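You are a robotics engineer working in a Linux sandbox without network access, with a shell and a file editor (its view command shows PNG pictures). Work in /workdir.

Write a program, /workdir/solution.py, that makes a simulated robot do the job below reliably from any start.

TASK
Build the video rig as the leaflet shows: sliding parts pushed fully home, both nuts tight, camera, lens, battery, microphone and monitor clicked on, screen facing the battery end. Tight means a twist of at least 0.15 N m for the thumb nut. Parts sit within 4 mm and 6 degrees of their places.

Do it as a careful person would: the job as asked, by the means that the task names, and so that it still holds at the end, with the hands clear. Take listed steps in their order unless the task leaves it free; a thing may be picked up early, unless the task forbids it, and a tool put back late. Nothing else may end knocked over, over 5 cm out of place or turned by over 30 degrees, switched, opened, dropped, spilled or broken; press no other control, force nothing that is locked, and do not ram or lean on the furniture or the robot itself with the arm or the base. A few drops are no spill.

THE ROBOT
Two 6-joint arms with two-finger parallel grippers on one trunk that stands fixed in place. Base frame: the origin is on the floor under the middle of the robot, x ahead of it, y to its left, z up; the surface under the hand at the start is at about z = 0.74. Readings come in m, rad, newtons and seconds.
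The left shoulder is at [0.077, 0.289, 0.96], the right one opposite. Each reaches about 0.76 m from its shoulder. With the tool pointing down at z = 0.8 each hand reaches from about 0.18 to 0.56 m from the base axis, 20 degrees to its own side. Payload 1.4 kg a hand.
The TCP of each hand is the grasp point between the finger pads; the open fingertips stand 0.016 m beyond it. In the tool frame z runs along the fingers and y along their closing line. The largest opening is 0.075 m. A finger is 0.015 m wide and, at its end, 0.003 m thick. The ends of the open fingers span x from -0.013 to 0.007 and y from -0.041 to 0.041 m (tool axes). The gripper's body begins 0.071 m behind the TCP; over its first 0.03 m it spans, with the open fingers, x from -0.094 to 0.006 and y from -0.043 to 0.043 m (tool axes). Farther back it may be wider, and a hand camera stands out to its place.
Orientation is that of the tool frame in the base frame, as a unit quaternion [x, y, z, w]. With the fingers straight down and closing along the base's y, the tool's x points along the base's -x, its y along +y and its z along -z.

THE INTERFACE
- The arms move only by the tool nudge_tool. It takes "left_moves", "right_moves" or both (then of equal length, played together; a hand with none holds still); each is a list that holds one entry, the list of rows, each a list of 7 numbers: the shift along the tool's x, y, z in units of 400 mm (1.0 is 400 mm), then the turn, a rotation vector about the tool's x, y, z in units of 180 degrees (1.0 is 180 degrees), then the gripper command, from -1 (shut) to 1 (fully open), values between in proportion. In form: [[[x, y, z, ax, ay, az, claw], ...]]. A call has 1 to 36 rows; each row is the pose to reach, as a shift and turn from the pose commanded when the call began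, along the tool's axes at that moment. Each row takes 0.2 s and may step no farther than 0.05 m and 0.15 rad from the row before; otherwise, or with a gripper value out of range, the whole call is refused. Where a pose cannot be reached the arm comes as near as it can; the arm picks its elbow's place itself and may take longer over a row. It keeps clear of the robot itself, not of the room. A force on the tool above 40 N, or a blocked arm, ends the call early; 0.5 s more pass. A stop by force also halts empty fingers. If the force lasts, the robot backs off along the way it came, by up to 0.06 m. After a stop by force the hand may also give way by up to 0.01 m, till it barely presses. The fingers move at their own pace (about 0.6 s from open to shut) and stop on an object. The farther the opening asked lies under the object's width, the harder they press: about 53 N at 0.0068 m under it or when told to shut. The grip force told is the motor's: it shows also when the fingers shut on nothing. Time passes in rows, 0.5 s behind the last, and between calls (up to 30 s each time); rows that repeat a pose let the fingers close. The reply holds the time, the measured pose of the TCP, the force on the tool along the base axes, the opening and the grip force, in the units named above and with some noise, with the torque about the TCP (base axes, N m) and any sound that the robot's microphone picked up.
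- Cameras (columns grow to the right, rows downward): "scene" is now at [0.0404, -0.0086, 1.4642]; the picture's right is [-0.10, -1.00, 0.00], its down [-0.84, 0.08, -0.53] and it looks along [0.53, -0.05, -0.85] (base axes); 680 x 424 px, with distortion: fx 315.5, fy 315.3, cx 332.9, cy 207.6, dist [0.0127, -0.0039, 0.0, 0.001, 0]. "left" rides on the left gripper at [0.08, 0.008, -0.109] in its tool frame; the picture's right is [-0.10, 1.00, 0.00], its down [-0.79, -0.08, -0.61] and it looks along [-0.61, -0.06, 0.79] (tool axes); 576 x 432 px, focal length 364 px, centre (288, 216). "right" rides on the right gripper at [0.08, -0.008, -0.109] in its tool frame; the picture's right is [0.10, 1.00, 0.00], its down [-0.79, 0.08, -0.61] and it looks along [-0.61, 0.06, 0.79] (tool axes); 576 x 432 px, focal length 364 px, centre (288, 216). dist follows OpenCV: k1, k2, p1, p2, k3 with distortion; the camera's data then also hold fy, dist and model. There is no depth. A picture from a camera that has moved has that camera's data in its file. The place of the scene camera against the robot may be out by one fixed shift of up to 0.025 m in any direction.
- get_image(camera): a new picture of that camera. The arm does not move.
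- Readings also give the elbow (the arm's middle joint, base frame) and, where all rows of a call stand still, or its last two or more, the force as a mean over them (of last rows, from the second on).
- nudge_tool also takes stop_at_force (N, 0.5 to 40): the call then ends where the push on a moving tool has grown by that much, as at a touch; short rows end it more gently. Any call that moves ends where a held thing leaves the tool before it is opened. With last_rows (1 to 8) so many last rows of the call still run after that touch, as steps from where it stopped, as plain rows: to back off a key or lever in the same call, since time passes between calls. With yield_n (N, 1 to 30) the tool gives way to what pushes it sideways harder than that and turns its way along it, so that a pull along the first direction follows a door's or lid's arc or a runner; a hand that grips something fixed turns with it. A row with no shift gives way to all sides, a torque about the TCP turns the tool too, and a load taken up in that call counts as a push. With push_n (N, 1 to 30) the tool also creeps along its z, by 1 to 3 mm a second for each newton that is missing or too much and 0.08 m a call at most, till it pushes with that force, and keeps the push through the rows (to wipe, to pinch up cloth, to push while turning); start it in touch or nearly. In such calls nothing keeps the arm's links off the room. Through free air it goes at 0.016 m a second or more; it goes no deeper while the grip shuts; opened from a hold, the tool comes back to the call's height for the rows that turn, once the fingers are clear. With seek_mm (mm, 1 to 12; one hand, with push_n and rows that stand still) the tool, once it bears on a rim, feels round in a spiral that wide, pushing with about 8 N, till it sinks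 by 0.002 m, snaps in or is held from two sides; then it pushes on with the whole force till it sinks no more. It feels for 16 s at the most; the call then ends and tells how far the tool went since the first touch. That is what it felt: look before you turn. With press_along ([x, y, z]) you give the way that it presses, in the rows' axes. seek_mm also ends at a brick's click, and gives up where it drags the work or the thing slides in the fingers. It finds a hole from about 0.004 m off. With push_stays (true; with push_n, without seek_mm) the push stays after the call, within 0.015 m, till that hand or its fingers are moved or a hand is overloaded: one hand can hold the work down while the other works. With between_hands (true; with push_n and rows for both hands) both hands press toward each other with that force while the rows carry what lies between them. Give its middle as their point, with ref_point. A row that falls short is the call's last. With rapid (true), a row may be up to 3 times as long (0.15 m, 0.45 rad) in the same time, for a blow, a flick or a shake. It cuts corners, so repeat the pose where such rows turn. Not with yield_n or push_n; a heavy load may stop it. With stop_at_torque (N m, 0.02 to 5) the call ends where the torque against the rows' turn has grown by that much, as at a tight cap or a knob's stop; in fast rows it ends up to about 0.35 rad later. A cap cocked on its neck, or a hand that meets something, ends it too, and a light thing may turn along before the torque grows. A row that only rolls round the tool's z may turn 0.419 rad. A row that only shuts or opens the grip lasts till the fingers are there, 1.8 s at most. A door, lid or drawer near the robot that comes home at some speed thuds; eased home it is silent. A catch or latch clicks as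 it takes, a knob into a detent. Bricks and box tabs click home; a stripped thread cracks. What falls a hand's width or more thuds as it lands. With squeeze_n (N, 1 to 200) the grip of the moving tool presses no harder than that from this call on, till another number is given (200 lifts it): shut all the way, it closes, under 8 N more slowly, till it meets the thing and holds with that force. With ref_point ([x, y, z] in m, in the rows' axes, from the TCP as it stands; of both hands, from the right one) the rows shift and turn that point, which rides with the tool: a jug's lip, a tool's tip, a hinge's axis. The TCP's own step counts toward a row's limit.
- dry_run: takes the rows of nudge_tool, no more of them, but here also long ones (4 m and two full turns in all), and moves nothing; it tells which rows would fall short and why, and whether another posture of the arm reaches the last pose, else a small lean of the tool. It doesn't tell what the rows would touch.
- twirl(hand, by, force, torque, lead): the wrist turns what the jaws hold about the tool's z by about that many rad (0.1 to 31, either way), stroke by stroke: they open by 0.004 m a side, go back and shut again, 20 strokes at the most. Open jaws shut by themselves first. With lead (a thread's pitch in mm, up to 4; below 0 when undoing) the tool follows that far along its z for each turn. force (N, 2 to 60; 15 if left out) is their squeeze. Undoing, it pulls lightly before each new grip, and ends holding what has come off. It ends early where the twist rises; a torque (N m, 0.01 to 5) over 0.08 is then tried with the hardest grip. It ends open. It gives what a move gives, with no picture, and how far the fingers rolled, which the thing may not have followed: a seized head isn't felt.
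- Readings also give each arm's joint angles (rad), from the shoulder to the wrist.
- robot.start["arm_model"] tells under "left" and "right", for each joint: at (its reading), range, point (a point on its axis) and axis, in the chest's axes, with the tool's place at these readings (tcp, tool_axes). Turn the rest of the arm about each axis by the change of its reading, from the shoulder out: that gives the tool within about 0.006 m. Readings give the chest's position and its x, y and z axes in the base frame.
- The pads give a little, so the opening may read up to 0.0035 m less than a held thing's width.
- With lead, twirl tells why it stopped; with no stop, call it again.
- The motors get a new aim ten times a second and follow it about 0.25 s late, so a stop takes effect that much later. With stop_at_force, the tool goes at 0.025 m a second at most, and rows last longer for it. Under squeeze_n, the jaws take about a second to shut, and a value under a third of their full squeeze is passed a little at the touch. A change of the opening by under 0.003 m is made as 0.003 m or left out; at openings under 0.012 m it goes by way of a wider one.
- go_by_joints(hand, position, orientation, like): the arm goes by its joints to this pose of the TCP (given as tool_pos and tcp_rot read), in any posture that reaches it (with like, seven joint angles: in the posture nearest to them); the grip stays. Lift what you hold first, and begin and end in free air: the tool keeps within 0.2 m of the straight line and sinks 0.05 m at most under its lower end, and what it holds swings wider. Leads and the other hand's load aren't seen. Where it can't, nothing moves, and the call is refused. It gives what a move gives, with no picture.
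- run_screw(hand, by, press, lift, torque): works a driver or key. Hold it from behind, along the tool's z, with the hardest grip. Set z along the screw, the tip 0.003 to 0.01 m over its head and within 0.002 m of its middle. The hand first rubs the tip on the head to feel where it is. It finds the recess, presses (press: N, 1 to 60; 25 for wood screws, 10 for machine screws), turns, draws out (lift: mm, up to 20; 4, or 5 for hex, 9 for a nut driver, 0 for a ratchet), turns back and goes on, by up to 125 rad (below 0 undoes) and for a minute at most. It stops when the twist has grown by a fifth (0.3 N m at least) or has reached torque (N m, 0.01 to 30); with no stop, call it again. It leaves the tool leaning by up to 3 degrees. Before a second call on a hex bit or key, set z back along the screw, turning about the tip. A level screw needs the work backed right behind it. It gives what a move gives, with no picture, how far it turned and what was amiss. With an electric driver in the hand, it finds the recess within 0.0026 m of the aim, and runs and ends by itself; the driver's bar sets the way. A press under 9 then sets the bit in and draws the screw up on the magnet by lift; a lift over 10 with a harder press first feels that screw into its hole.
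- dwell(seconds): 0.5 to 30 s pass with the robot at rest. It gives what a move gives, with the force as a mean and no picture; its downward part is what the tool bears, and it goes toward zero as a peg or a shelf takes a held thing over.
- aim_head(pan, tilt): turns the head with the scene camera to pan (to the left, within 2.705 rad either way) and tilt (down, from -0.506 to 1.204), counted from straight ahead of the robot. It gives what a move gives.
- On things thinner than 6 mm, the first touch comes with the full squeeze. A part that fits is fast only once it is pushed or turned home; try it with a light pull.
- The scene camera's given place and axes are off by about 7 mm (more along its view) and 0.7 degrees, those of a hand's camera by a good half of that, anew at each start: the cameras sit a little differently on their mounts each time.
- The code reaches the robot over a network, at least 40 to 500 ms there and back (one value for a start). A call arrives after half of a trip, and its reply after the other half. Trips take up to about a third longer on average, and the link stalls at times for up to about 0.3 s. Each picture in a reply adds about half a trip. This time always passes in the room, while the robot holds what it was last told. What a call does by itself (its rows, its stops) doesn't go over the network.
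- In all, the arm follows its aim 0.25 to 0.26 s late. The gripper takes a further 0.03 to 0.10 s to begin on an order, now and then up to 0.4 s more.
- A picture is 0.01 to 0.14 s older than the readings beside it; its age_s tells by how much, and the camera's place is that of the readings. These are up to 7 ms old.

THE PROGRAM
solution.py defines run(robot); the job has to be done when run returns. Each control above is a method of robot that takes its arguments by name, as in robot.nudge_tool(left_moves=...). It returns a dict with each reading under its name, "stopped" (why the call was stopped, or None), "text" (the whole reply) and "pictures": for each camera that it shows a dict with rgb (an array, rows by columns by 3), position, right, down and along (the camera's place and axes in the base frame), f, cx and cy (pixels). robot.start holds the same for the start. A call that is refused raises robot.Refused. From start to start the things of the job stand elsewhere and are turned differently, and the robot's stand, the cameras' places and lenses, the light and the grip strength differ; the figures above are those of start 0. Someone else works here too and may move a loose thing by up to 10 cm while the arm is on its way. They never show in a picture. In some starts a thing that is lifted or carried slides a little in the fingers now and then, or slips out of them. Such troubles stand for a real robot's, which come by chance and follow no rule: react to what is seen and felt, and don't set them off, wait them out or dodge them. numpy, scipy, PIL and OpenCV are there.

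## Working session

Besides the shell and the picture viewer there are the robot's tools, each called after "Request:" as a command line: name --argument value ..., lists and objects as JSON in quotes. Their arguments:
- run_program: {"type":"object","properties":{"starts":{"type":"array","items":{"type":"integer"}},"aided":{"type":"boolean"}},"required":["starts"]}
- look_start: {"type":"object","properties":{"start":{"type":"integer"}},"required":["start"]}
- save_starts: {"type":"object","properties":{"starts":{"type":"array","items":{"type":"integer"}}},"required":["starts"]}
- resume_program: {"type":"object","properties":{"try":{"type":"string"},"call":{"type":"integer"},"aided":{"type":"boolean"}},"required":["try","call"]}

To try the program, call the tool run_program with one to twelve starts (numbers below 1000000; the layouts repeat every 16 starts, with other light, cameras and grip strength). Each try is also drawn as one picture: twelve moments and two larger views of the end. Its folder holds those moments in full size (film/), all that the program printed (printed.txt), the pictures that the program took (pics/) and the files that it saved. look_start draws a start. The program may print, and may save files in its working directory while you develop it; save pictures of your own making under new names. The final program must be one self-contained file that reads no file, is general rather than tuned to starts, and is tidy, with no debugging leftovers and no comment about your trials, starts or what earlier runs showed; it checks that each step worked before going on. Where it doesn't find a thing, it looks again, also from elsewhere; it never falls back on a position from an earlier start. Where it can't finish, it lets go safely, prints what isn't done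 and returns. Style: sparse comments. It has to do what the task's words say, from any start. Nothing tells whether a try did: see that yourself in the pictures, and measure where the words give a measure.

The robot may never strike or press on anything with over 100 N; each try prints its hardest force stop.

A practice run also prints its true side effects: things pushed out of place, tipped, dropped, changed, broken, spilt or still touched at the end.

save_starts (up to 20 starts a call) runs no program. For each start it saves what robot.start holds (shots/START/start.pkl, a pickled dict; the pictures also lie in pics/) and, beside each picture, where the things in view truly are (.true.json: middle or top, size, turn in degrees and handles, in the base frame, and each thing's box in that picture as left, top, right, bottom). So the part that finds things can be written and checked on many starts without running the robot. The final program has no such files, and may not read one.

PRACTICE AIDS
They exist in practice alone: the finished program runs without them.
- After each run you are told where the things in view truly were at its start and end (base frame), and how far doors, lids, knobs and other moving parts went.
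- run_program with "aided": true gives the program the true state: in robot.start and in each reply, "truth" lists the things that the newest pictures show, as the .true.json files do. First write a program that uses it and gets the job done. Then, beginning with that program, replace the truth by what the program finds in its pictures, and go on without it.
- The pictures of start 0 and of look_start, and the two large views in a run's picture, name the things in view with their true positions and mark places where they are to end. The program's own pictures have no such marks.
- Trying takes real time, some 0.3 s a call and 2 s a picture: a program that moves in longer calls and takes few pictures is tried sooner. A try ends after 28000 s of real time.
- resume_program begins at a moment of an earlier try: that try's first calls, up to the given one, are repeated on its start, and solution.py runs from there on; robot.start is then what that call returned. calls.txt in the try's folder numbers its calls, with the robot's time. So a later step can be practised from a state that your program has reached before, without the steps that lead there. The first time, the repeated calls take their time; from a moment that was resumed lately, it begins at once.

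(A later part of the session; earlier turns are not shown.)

View /workdir/tmp/a.png

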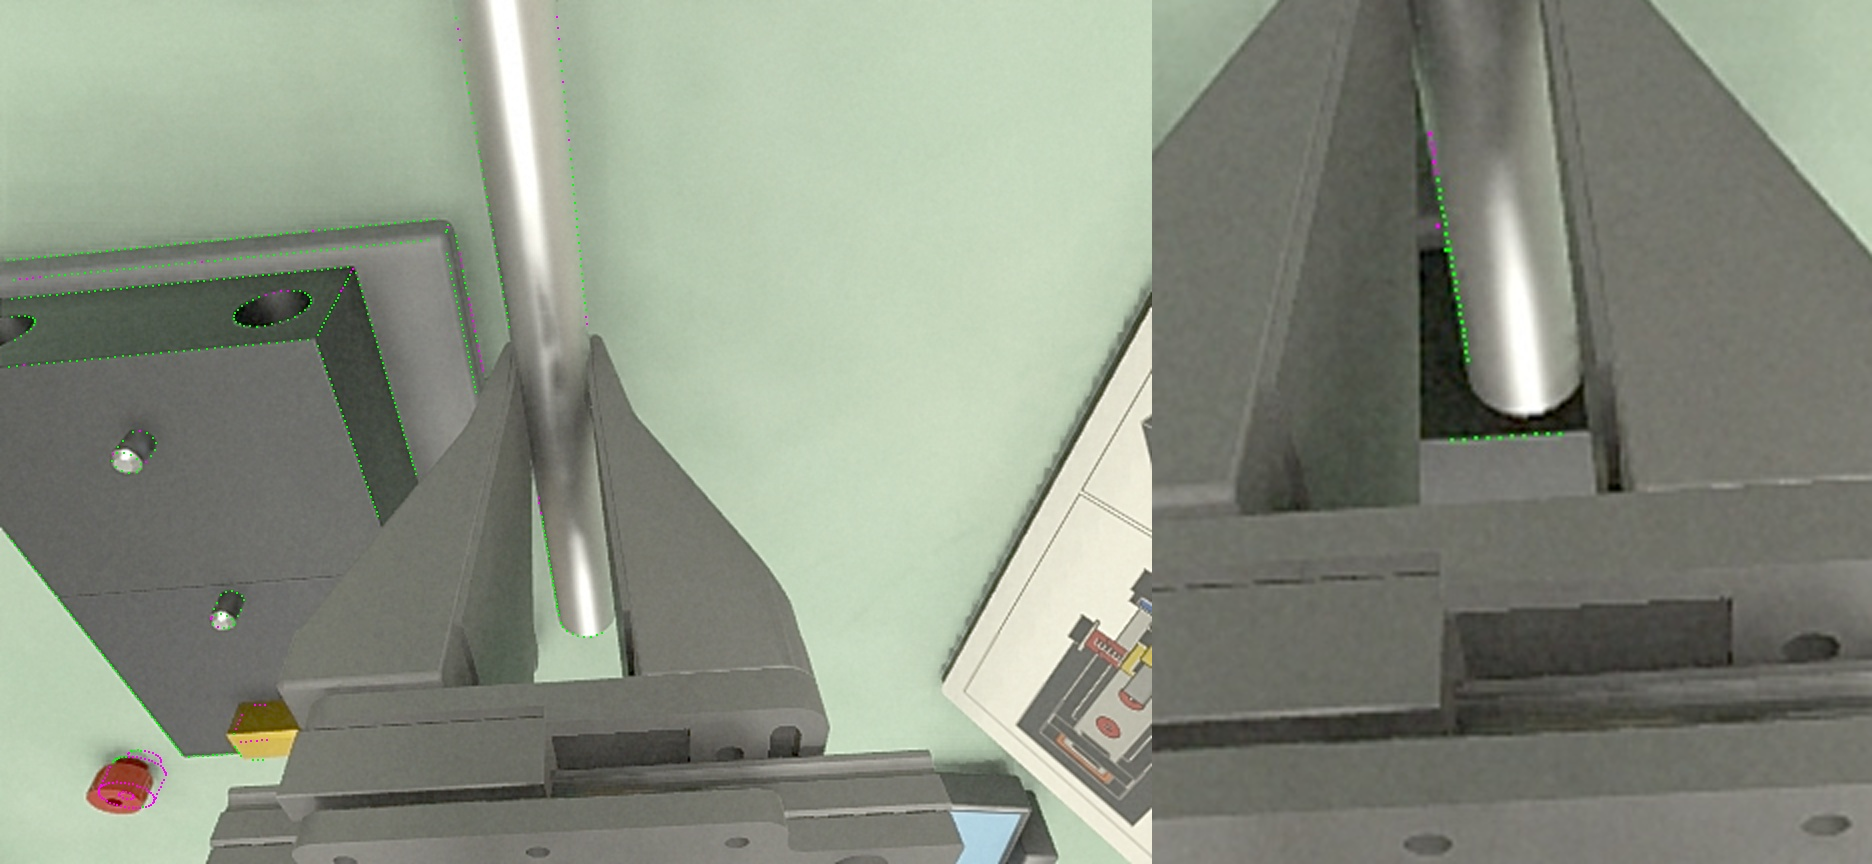

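```bash
cd /workdir; ls -la . dev; wc -l dev/*.py
```

```text
.:
total 40
drwxr-xr-x  8 agent agent 4096 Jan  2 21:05 .
drwxr-xr-x 22 root  root  4096 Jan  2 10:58 ..
drwxr-xr-x  3 agent agent 4096 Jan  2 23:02 dev
drwxr-xr-x  2 agent agent 4096 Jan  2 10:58 pics
drwxr-xr-x 33 agent agent 4096 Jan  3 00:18 runs
drwxr-xr-x 18 agent agent 4096 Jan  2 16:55 shots
-rw-r--r--  1 agent agent  861 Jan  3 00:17 solution.py
drwxr-xr-x  3 agent agent 4096 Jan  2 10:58 start0
drwxr-xr-x  2 agent agent 4096 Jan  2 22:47 tmp

dev:
total 196
drwxr-xr-x 3 agent agent  4096 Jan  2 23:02 .
drwxr-xr-x 8 agent agent  4096 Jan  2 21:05 ..
drwxr-xr-x 2 agent agent  4096 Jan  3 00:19 __pycache__
-rw-r--r-- 1 agent agent  8399 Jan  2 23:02 arm.py
-rw-r--r-- 1 agent agent  5788 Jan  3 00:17 build.py
-rw-r--r-- 1 agent agent  1523 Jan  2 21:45 colstat.py
-rw-r--r-- 1 agent agent  1400 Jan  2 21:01 crops.py
-rw-r--r-- 1 agent agent  2770 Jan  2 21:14 data.py
-rw-r--r-- 1 agent agent  7076 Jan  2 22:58 detect.py
-rw-r--r-- 1 agent agent  1343 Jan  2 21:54 dettest.py
-rw-r--r-- 1 agent agent  3863 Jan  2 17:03 explore.py
-rw-r--r-- 1 agent agent  4007 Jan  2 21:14 geom.py
-rw-r--r-- 1 agent agent  7555 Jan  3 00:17 grasps.py
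-rw-r--r-- 1 agent agent  4227 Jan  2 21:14 hand.py
-rw-r--r-- 1 agent agent  1039 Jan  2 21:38 handview.py
-rw-r--r-- 1 agent agent  1545 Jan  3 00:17 harness.py
-rw-r--r-- 1 agent agent  4403 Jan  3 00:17 kin.py
-rw-r--r-- 1 agent agent  2397 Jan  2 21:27 kinfit.py
-rw-r--r-- 1 agent agent   700 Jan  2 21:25 kinfit0.py
-rw-r--r-- 1 agent agent  4039 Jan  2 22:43 models.py
-rw-r--r-- 1 agent agent   718 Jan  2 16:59 mont.py
-rw-r--r-- 1 agent agent  5473 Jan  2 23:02 motion.py
-rw-r--r-- 1 agent agent  1850 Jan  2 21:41 pickviews.py
-rw-r--r-- 1 agent agent  8219 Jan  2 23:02 plan.py
-rw-r--r-- 1 agent agent  1630 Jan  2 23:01 plantest.py
-rw-r--r-- 1 agent agent  1793 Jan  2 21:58 sdata.py
-rw-r--r-- 1 agent agent  2147 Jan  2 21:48 shapes.py
-rw-r--r-- 1 agent agent  4679 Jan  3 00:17 skills.py
-rw-r--r-- 1 agent agent  2666 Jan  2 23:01 space.py
-rw-r--r-- 1 agent agent  1225 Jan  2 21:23 topview.py
-rw-r--r-- 1 agent agent 18636 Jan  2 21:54 vision.py
-rw-r--r-- 1 agent agent 11481 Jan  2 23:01 world.py
   196 dev/arm.py
   105 dev/build.py
    27 dev/colstat.py
    27 dev/crops.py
    49 dev/data.py
   141 dev/detect.py
    24 dev/dettest.py
    69 dev/explore.py
    57 dev/geom.py
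   127 dev/grasps.py
    79 dev/hand.py
    16 dev/handview.py
    36 dev/harness.py
   153 dev/kin.py
    37 dev/kinfit.py
    12 dev/kinfit0.py
    48 dev/models.py
    16 dev/mont.py
   116 dev/motion.py
    30 dev/pickviews.py
   148 dev/plan.py
    29 dev/plantest.py
    35 dev/sdata.py
    49 dev/shapes.py
    91 dev/skills.py
    61 dev/space.py
    21 dev/topview.py
   372 dev/vision.py
   242 dev/world.py
  2413 total
```

```bash
cd /workdir/dev; cat kin.py shapes.py models.py
```

```text
import numpy as np
from scipy.spatial.transform import Rotation as Rot

PI = np.pi
dbg = print
SHOTS = []


def shot(view, bodies):
    if SHOTS: SHOTS[0](view, bodies)


X, Y, Z = np.eye(3)


def rx(a):
    c, s = np.cos(a), np.sin(a)
    return np.array([[1, 0, 0], [0, c, -s], [0, s, c]])


def ry(a):
    c, s = np.cos(a), np.sin(a)
    return np.array([[c, 0, s], [0, 1, 0], [-s, 0, c]])


def rz(a):
    c, s = np.cos(a), np.sin(a)
    return np.array([[c, -s, 0], [s, c, 0], [0, 0, 1]])


def rexp(v):
    a = np.sqrt(v[0] ** 2 + v[1] ** 2 + v[2] ** 2)
    if a < 1e-12:
        return np.eye(3)
    K = np.array([[0, -v[2], v[1]], [v[2], 0, -v[0]], [-v[1], v[0], 0]]) / a
    return np.eye(3) + np.sin(a) * K + (1 - np.cos(a)) * K @ K


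def rlog(R):
    v = np.array([R[2, 1] - R[1, 2], R[0, 2] - R[2, 0], R[1, 0] - R[0, 1]]) / 2
    s, c = np.linalg.norm(v), (np.trace(R) - 1) / 2
    if c < -0.9:
        return Rot.from_matrix(R).as_rotvec()
    return v if s < 1e-9 else v / s * np.arctan2(s, c)


def pose(R=None, p=None):
    M = np.eye(4)
    if R is not None:
        M[:3, :3] = R
    if p is not None:
        M[:3, 3] = p
    return M


def shift(x=0., y=0., z=0.):
    return pose(None, (x, y, z))


def inv(M):
    return pose(M[:3, :3].T, -M[:3, :3].T @ M[:3, 3])


def apply(M, pts):
    return np.asarray(pts) @ M[:3, :3].T + M[:3, 3]


def unit(v):
    v = np.asarray(v, float)
    return v / np.linalg.norm(v)


def wrap(a):
    return (a + PI) % (2 * PI) - PI


DOWN = np.diag([-1., 1, -1])
SIDE = {'left': 1, 'right': -1}
UPPER, FORE, FORE_BEND, WRIST = 0.264, 0.25224, 0.24017, 0.0741
HAND = np.array([0.044, 0, 0.1662])
Q_MIN = np.array([-2.58, -1.535, 0.035, -1.535, 0.035, -2.059])
Q_MAX = np.array([3.01, 2.059, 3.054, 1.535, 3.106, 2.059])


def root(side):
    return np.array([0.06, 0.3 * SIDE[side], 0.96])


def chain(side, q):
    s = SIDE[side]
    R1 = rz(-s * q[0])
    p2 = root(side) + 0.02 * R1[:, 0]
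    p3 = p2 + R1 @ ry(q[1])[:, 2] * UPPER
    p4 = p3 + R1 @ ry(q[1] + q[2] - FORE_BEND)[:, 2] * FORE
    R4 = R1 @ ry(q[1] + q[2] + q[3])
    p5 = p4 + R4[:, 2] * WRIST
    R6 = R4 @ rx(-s * (q[4] - PI / 2)) @ rz(-s * q[5])
    points = np.array([root(side), p2, p3, p4, p5, p5])
    axes = np.array([-s * Z, R1[:, 1], R1[:, 1], R1[:, 1], -s * R4[:, 0], -s * R6[:, 2]])
    return pose(R6, p5 + R6 @ HAND), points, axes


def fk(side, q):
    return chain(side, q)[0]


def jacobian(side, q, point=None):
    M, points, axes = chain(side, q)
    return np.hstack([np.cross(axes, (M[:3, 3] if point is None else point) - points), axes]).T


def ik_all(side, M):
    """Joint angles for a stack of tool poses; NaN where the wrist is out of reach."""
    s, R = SIDE[side], M[..., :3, :3]
    w = M[..., :3, 3] - R @ HAND - root(side)
    az = np.arctan2(w[..., 1], w[..., 0])
    c, n = np.cos(az)[..., None], np.sin(az)[..., None]
    out, across, up = c * R[..., 0, :] + n * R[..., 1, :], c * R[..., 1, :] - n * R[..., 0, :], R[..., 2, :]
    pitch = np.arctan2(out[..., 2], up[..., 2]) % (2 * PI)
    first = np.cos(pitch)[..., None] * out - np.sin(pitch)[..., None] * up
    yaw, roll = -np.arcsin(np.clip(across[..., 2], -1, 1)), np.arctan2(-first[..., 1], first[..., 0])
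    r = np.hypot(w[..., 0], w[..., 1]) - 0.02 - WRIST * np.sin(pitch)
    h = w[..., 2] - WRIST * np.cos(pitch)
    c = (r * r + h * h - UPPER ** 2 - FORE ** 2) / (2 * UPPER * FORE)
    bend = np.arccos(np.where(np.abs(c) < 1, c, np.nan))
    q2 = np.arctan2(r, h) - np.arctan2(FORE * np.sin(bend), UPPER + FORE * c)
    q3 = bend + FORE_BEND
    return np.stack([-s * az, q2, q3, wrap(pitch - q2 - q3), PI / 2 - s * yaw, -s * roll], -1)


def slack(q):
    """How far the joints are from their limits and the elbow from being straight."""
    room = np.minimum(np.minimum(q - Q_MIN, Q_MAX - q).min(-1), (q[..., 2] - FORE_BEND - 0.2) / 2)
    return np.nan_to_num(room, nan=-1.0)


def ik(side, M, margin=0.0):
    q = ik_all(side, M)
    return q if slack(q) > margin else None


def between(A, B, t):
    return pose(A[:3, :3] @ rexp(t * rlog(A[:3, :3].T @ B[:3, :3])), A[:3, 3] + t * (B[:3, 3] - A[:3, 3]))


def gap(A, B):
    return np.linalg.norm(A[:3, 3] - B[:3, 3]), np.linalg.norm(rlog(A[:3, :3].T @ B[:3, :3]))


def line(A, B, step=0.01, turn=0.06):
    d, a = gap(A, B)
    n = int(max(d / step, a / turn)) + 1
    return [between(A, B, (i + 1) / n) for i in range(n)]
import numpy as np
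from kin import *

CLASSES = ('table', 'dark', 'light', 'red', 'orange', 'yellow', 'wood', 'blue', 'screen', 'other', 'unseen')
# Each paint's colour when lit from above, and the classes that its pixels may fall in.
COLOURS = {
    'table': ((150, 185, 150), 'table'), 'black': ((66, 68, 66), 'dark'), 'dark': ((95, 98, 95), 'dark'),
    'grey': ((115, 118, 115), 'dark'), 'hole': ((25, 27, 25), 'dark'), 'glass': ((55, 80, 80), 'dark'),
    'steel': ((170, 178, 172), 'dark light'), 'white': ((245, 250, 246), 'light'),
    'brass': ((215, 195, 75), 'yellow wood orange'), 'yellow': ((250, 238, 78), 'yellow'),
    'red': ((225, 68, 50), 'red'), 'dark red': ((100, 20, 14), 'red orange dark'),
    'orange': ((255, 162, 88), 'orange'), 'blue': ((85, 135, 205), 'blue'), 'wood': ((212, 188, 128), 'wood'),
    'screen': ((145, 192, 215), 'screen light'), 'tint': ((80, 95, 75), 'dark wood other'),
    'open': ((200, 240, 200), ' '.join(CLASSES))}
PAINT = list(COLOURS)
RGB = np.array([COLOURS[c][0] for c in PAINT], float)
AGREES = np.array([[k in COLOURS[c][1].split() for k in CLASSES] for c in PAINT], np.float32)
AGREES[:, -1] = 0.6


def box(x, y, z, colour, round=0.0):
    return dict(span=np.array([x, y, z], float).T / 1000, axis=-1, colour=colour, round=round / 1000, flat=0)


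def cyl(axis, along, centre, dia, colour, round=0.0):
    spans = [(c - dia / 2, c + dia / 2) for c in centre]
    spans.insert(axis, along)
    return dict(box(*spans, colour, round), axis=axis)


def decal(axis, level, facing, centre, size, colour):
    along = sorted((level, level + 0.1 * facing))
    if np.isscalar(size):
        return dict(cyl(axis, along, centre, size, colour), flat=facing * (axis + 1))
    spans = [(c - s / 2, c + s / 2) for c, s in zip(centre, size)]
    spans.insert(axis, along)
    return dict(box(*spans, colour), flat=facing * (axis + 1))


def pm(a):
    return -a, a


def rod_holes(x, facing, z, colour='hole'):
    return [decal(0, x, facing, (y, z), 15.5, colour) for y in (-30, 30)]


def at(solids, x=0, y=0, z=0):
    return [dict(s, span=s['span'] + np.array([x, y, z]) / 1000) for s in solids]
from shapes import *

SHAPES = {
    'base': [box(pm(82.5), pm(65), (0, 13.5), 'dark', 3), box((-77.5, 63.5), pm(43), (13.5, 46), 'black'),
             cyl(2, (46, 53.5), (-57.5, 0), 5.8, 'steel', 0.8), cyl(2, (46, 53.5), (-7.5, 0), 5.8, 'steel', 0.8),
             box((37.7, 48.3), pm(14.3), (46, 58), 'brass', 1.5), *rod_holes(-77.5, -1, 31.1)],
    'rod': [cyl(0, pm(100), (0, 0), 15, 'steel', 1)],
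    'focus': [box(pm(12.4), pm(43), (-13, 13.4), 'red'), box(pm(12.2), (-56.4, -43.7), (-2, 42), 'red'),
              cyl(1, (-59.6, -56.4), (0, 22.2), 46, 'white'), cyl(1, (-72, -59.6), (0, 22.2), 35, 'black', 1.5),
              cyl(0, pm(4), (-37.3, 44.3), 24.5, 'black'),
              *rod_holes(-12.4, -1, 0, 'dark red'), *rod_holes(12.4, 1, 0, 'dark red')],
    'matte': [box(pm(16), pm(43), (-13, 16.5), 'black'), box((-24, 4), pm(52), (16.5, 96), 'dark'),
              box((4, 16), pm(48), (16.5, 96), 'dark'), decal(2, 96, 1, (8.6, 0), (9, 82.5), 'hole'),
              decal(0, 16, 1, (0, 55), 38.5, 'open'), decal(0, -24, -1, (0, 56.2), (99, 75), 'black'),
              *rod_holes(-16, -1, 0), *rod_holes(16, 1, 0)],
    'filter': [box(pm(3.5), pm(40), (0, 79), 'blue'), box(pm(3.6), pm(16), (79, 101), 'blue', 1.2),
               decal(0, 3.5, 1, (0, 39.5), (64, 62), 'tint'), decal(0, -3.5, -1, (0, 39.5), (64, 62), 'tint')],
    'plate': [box((-48, 86), pm(22), (0, 8.7), 'white'), box((-86, -48), pm(22), (0, 8.7), 'yellow'),
              box((-78, -58), pm(4.1), (8.7, 17.5), 'yellow', 1), box((62, 74), pm(6), (8.7, 17.5), 'black', 1),
              decal(2, 8.7, 1, (-25, 0), 7.3, 'hole'), decal(2, 8.7, 1, (25, 0), 7.3, 'hole')],
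    'camera': [box(pm(45), pm(29), (0, 9.6), 'black'), box(pm(45), pm(29), (9.6, 70), 'grey', 3),
               cyl(2, (70, 87.5), (-25, 0), 5.7, 'steel', 0.5), cyl(2, (70, 87.5), (25, 0), 5.7, 'steel', 0.5),
               decal(0, -45, -1, (0, 40), 50, 'white'), decal(0, -45.1, -1, (0, 40), 22.5, 'grey'),
               decal(2, 0, -1, (-25, 0), 6.6, 'hole'), decal(2, 0, -1, (25, 0), 6.6, 'hole')],
    'lens': [cyl(0, (-73, -68), (0, 0), 47.5, 'black'), cyl(0, (-68, -64.5), (0, 0), 48, 'white'),
             cyl(0, (-64.5, 0), (0, 0), 48.4, 'black', 3), cyl(0, (0, 10), (0, 0), 21.5, 'steel', 1),
             decal(0, -73, -1, (0, 0), 40, 'glass')],
    'battery': [box(pm(16), pm(28), (0, 60), 'orange', 2.5), decal(1, 28, 1, (0, 41.4), (19.5, 23.3), 'black'),
                decal(1, -28, -1, (0, 41.4), (19.5, 23.3), 'black'), decal(2, 0, -1, (0, 0), (11, 29), 'dark red')],
    'nut': [cyl(2, (5, 16), (0, 0), 22, 'red'), cyl(2, (0, 5), (0, 0), 14, 'dark red'),
            decal(2, 16, 1, (0, 0), 6.1, 'hole')],
    'mic': [box(pm(15), pm(15), (0, 14), 'dark', 1.5), box(pm(8), pm(5.5), (14, 28), 'dark'),
            cyl(0, (-3.2, 42.3), (0, 36.3), 19.8, 'steel'), cyl(0, (-60.7, -3.2), (0, 36.3), 28.8, 'yellow', 3),
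            decal(2, 0, -1, (0, 0), (20.7, 8.7), 'hole')],
    'monitor': [box(pm(15), pm(15), (0, 14), 'dark', 1.5), box(pm(8), pm(42), (14, 68), 'dark', 1.5),
                decal(0, 8, 1, (0, 41), (76, 46), 'screen'), decal(2, 0, -1, (0, 0), (12.6, 12.6), 'hole')],
    'rod rest': [box(pm(60), pm(45), (0, 11.6), 'wood'),
                 *(box((x - 6, x + 6), (y - 2, y + 2), (11.6, 16.6), 'wood') for x in pm(45) for y in pm(15) + pm(35))],
    'lens rest': [box(pm(30), pm(30), (0, 4), 'wood'), box(pm(30), (17, 23), (4, 13), 'wood'),
                  box(pm(30), (-23, -17), (4, 13), 'wood')],
    'filter rest': [box(pm(25), pm(35), (0, 4.3), 'wood'), box((4.3, 14), pm(35), (4.3, 29.7), 'wood'),
                    box((-14, -4.3), pm(35), (4.3, 29.7), 'wood')],
}
# What lies on each rest to begin with, and where on it, in mm.
CRADLED = {'rod rest': [('rod', (0, 25, 19.1)), ('rod', (0, -25, 19.1))], 'lens rest': [('lens', (35.5, 0, 30))],
           'filter rest': [('filter', (0, 0, 4.4))]}
for rest, parts in CRADLED.items():
    SHAPES['full ' + rest] = sum((at(SHAPES[name], *place) for name, place in parts), SHAPES[rest])
```

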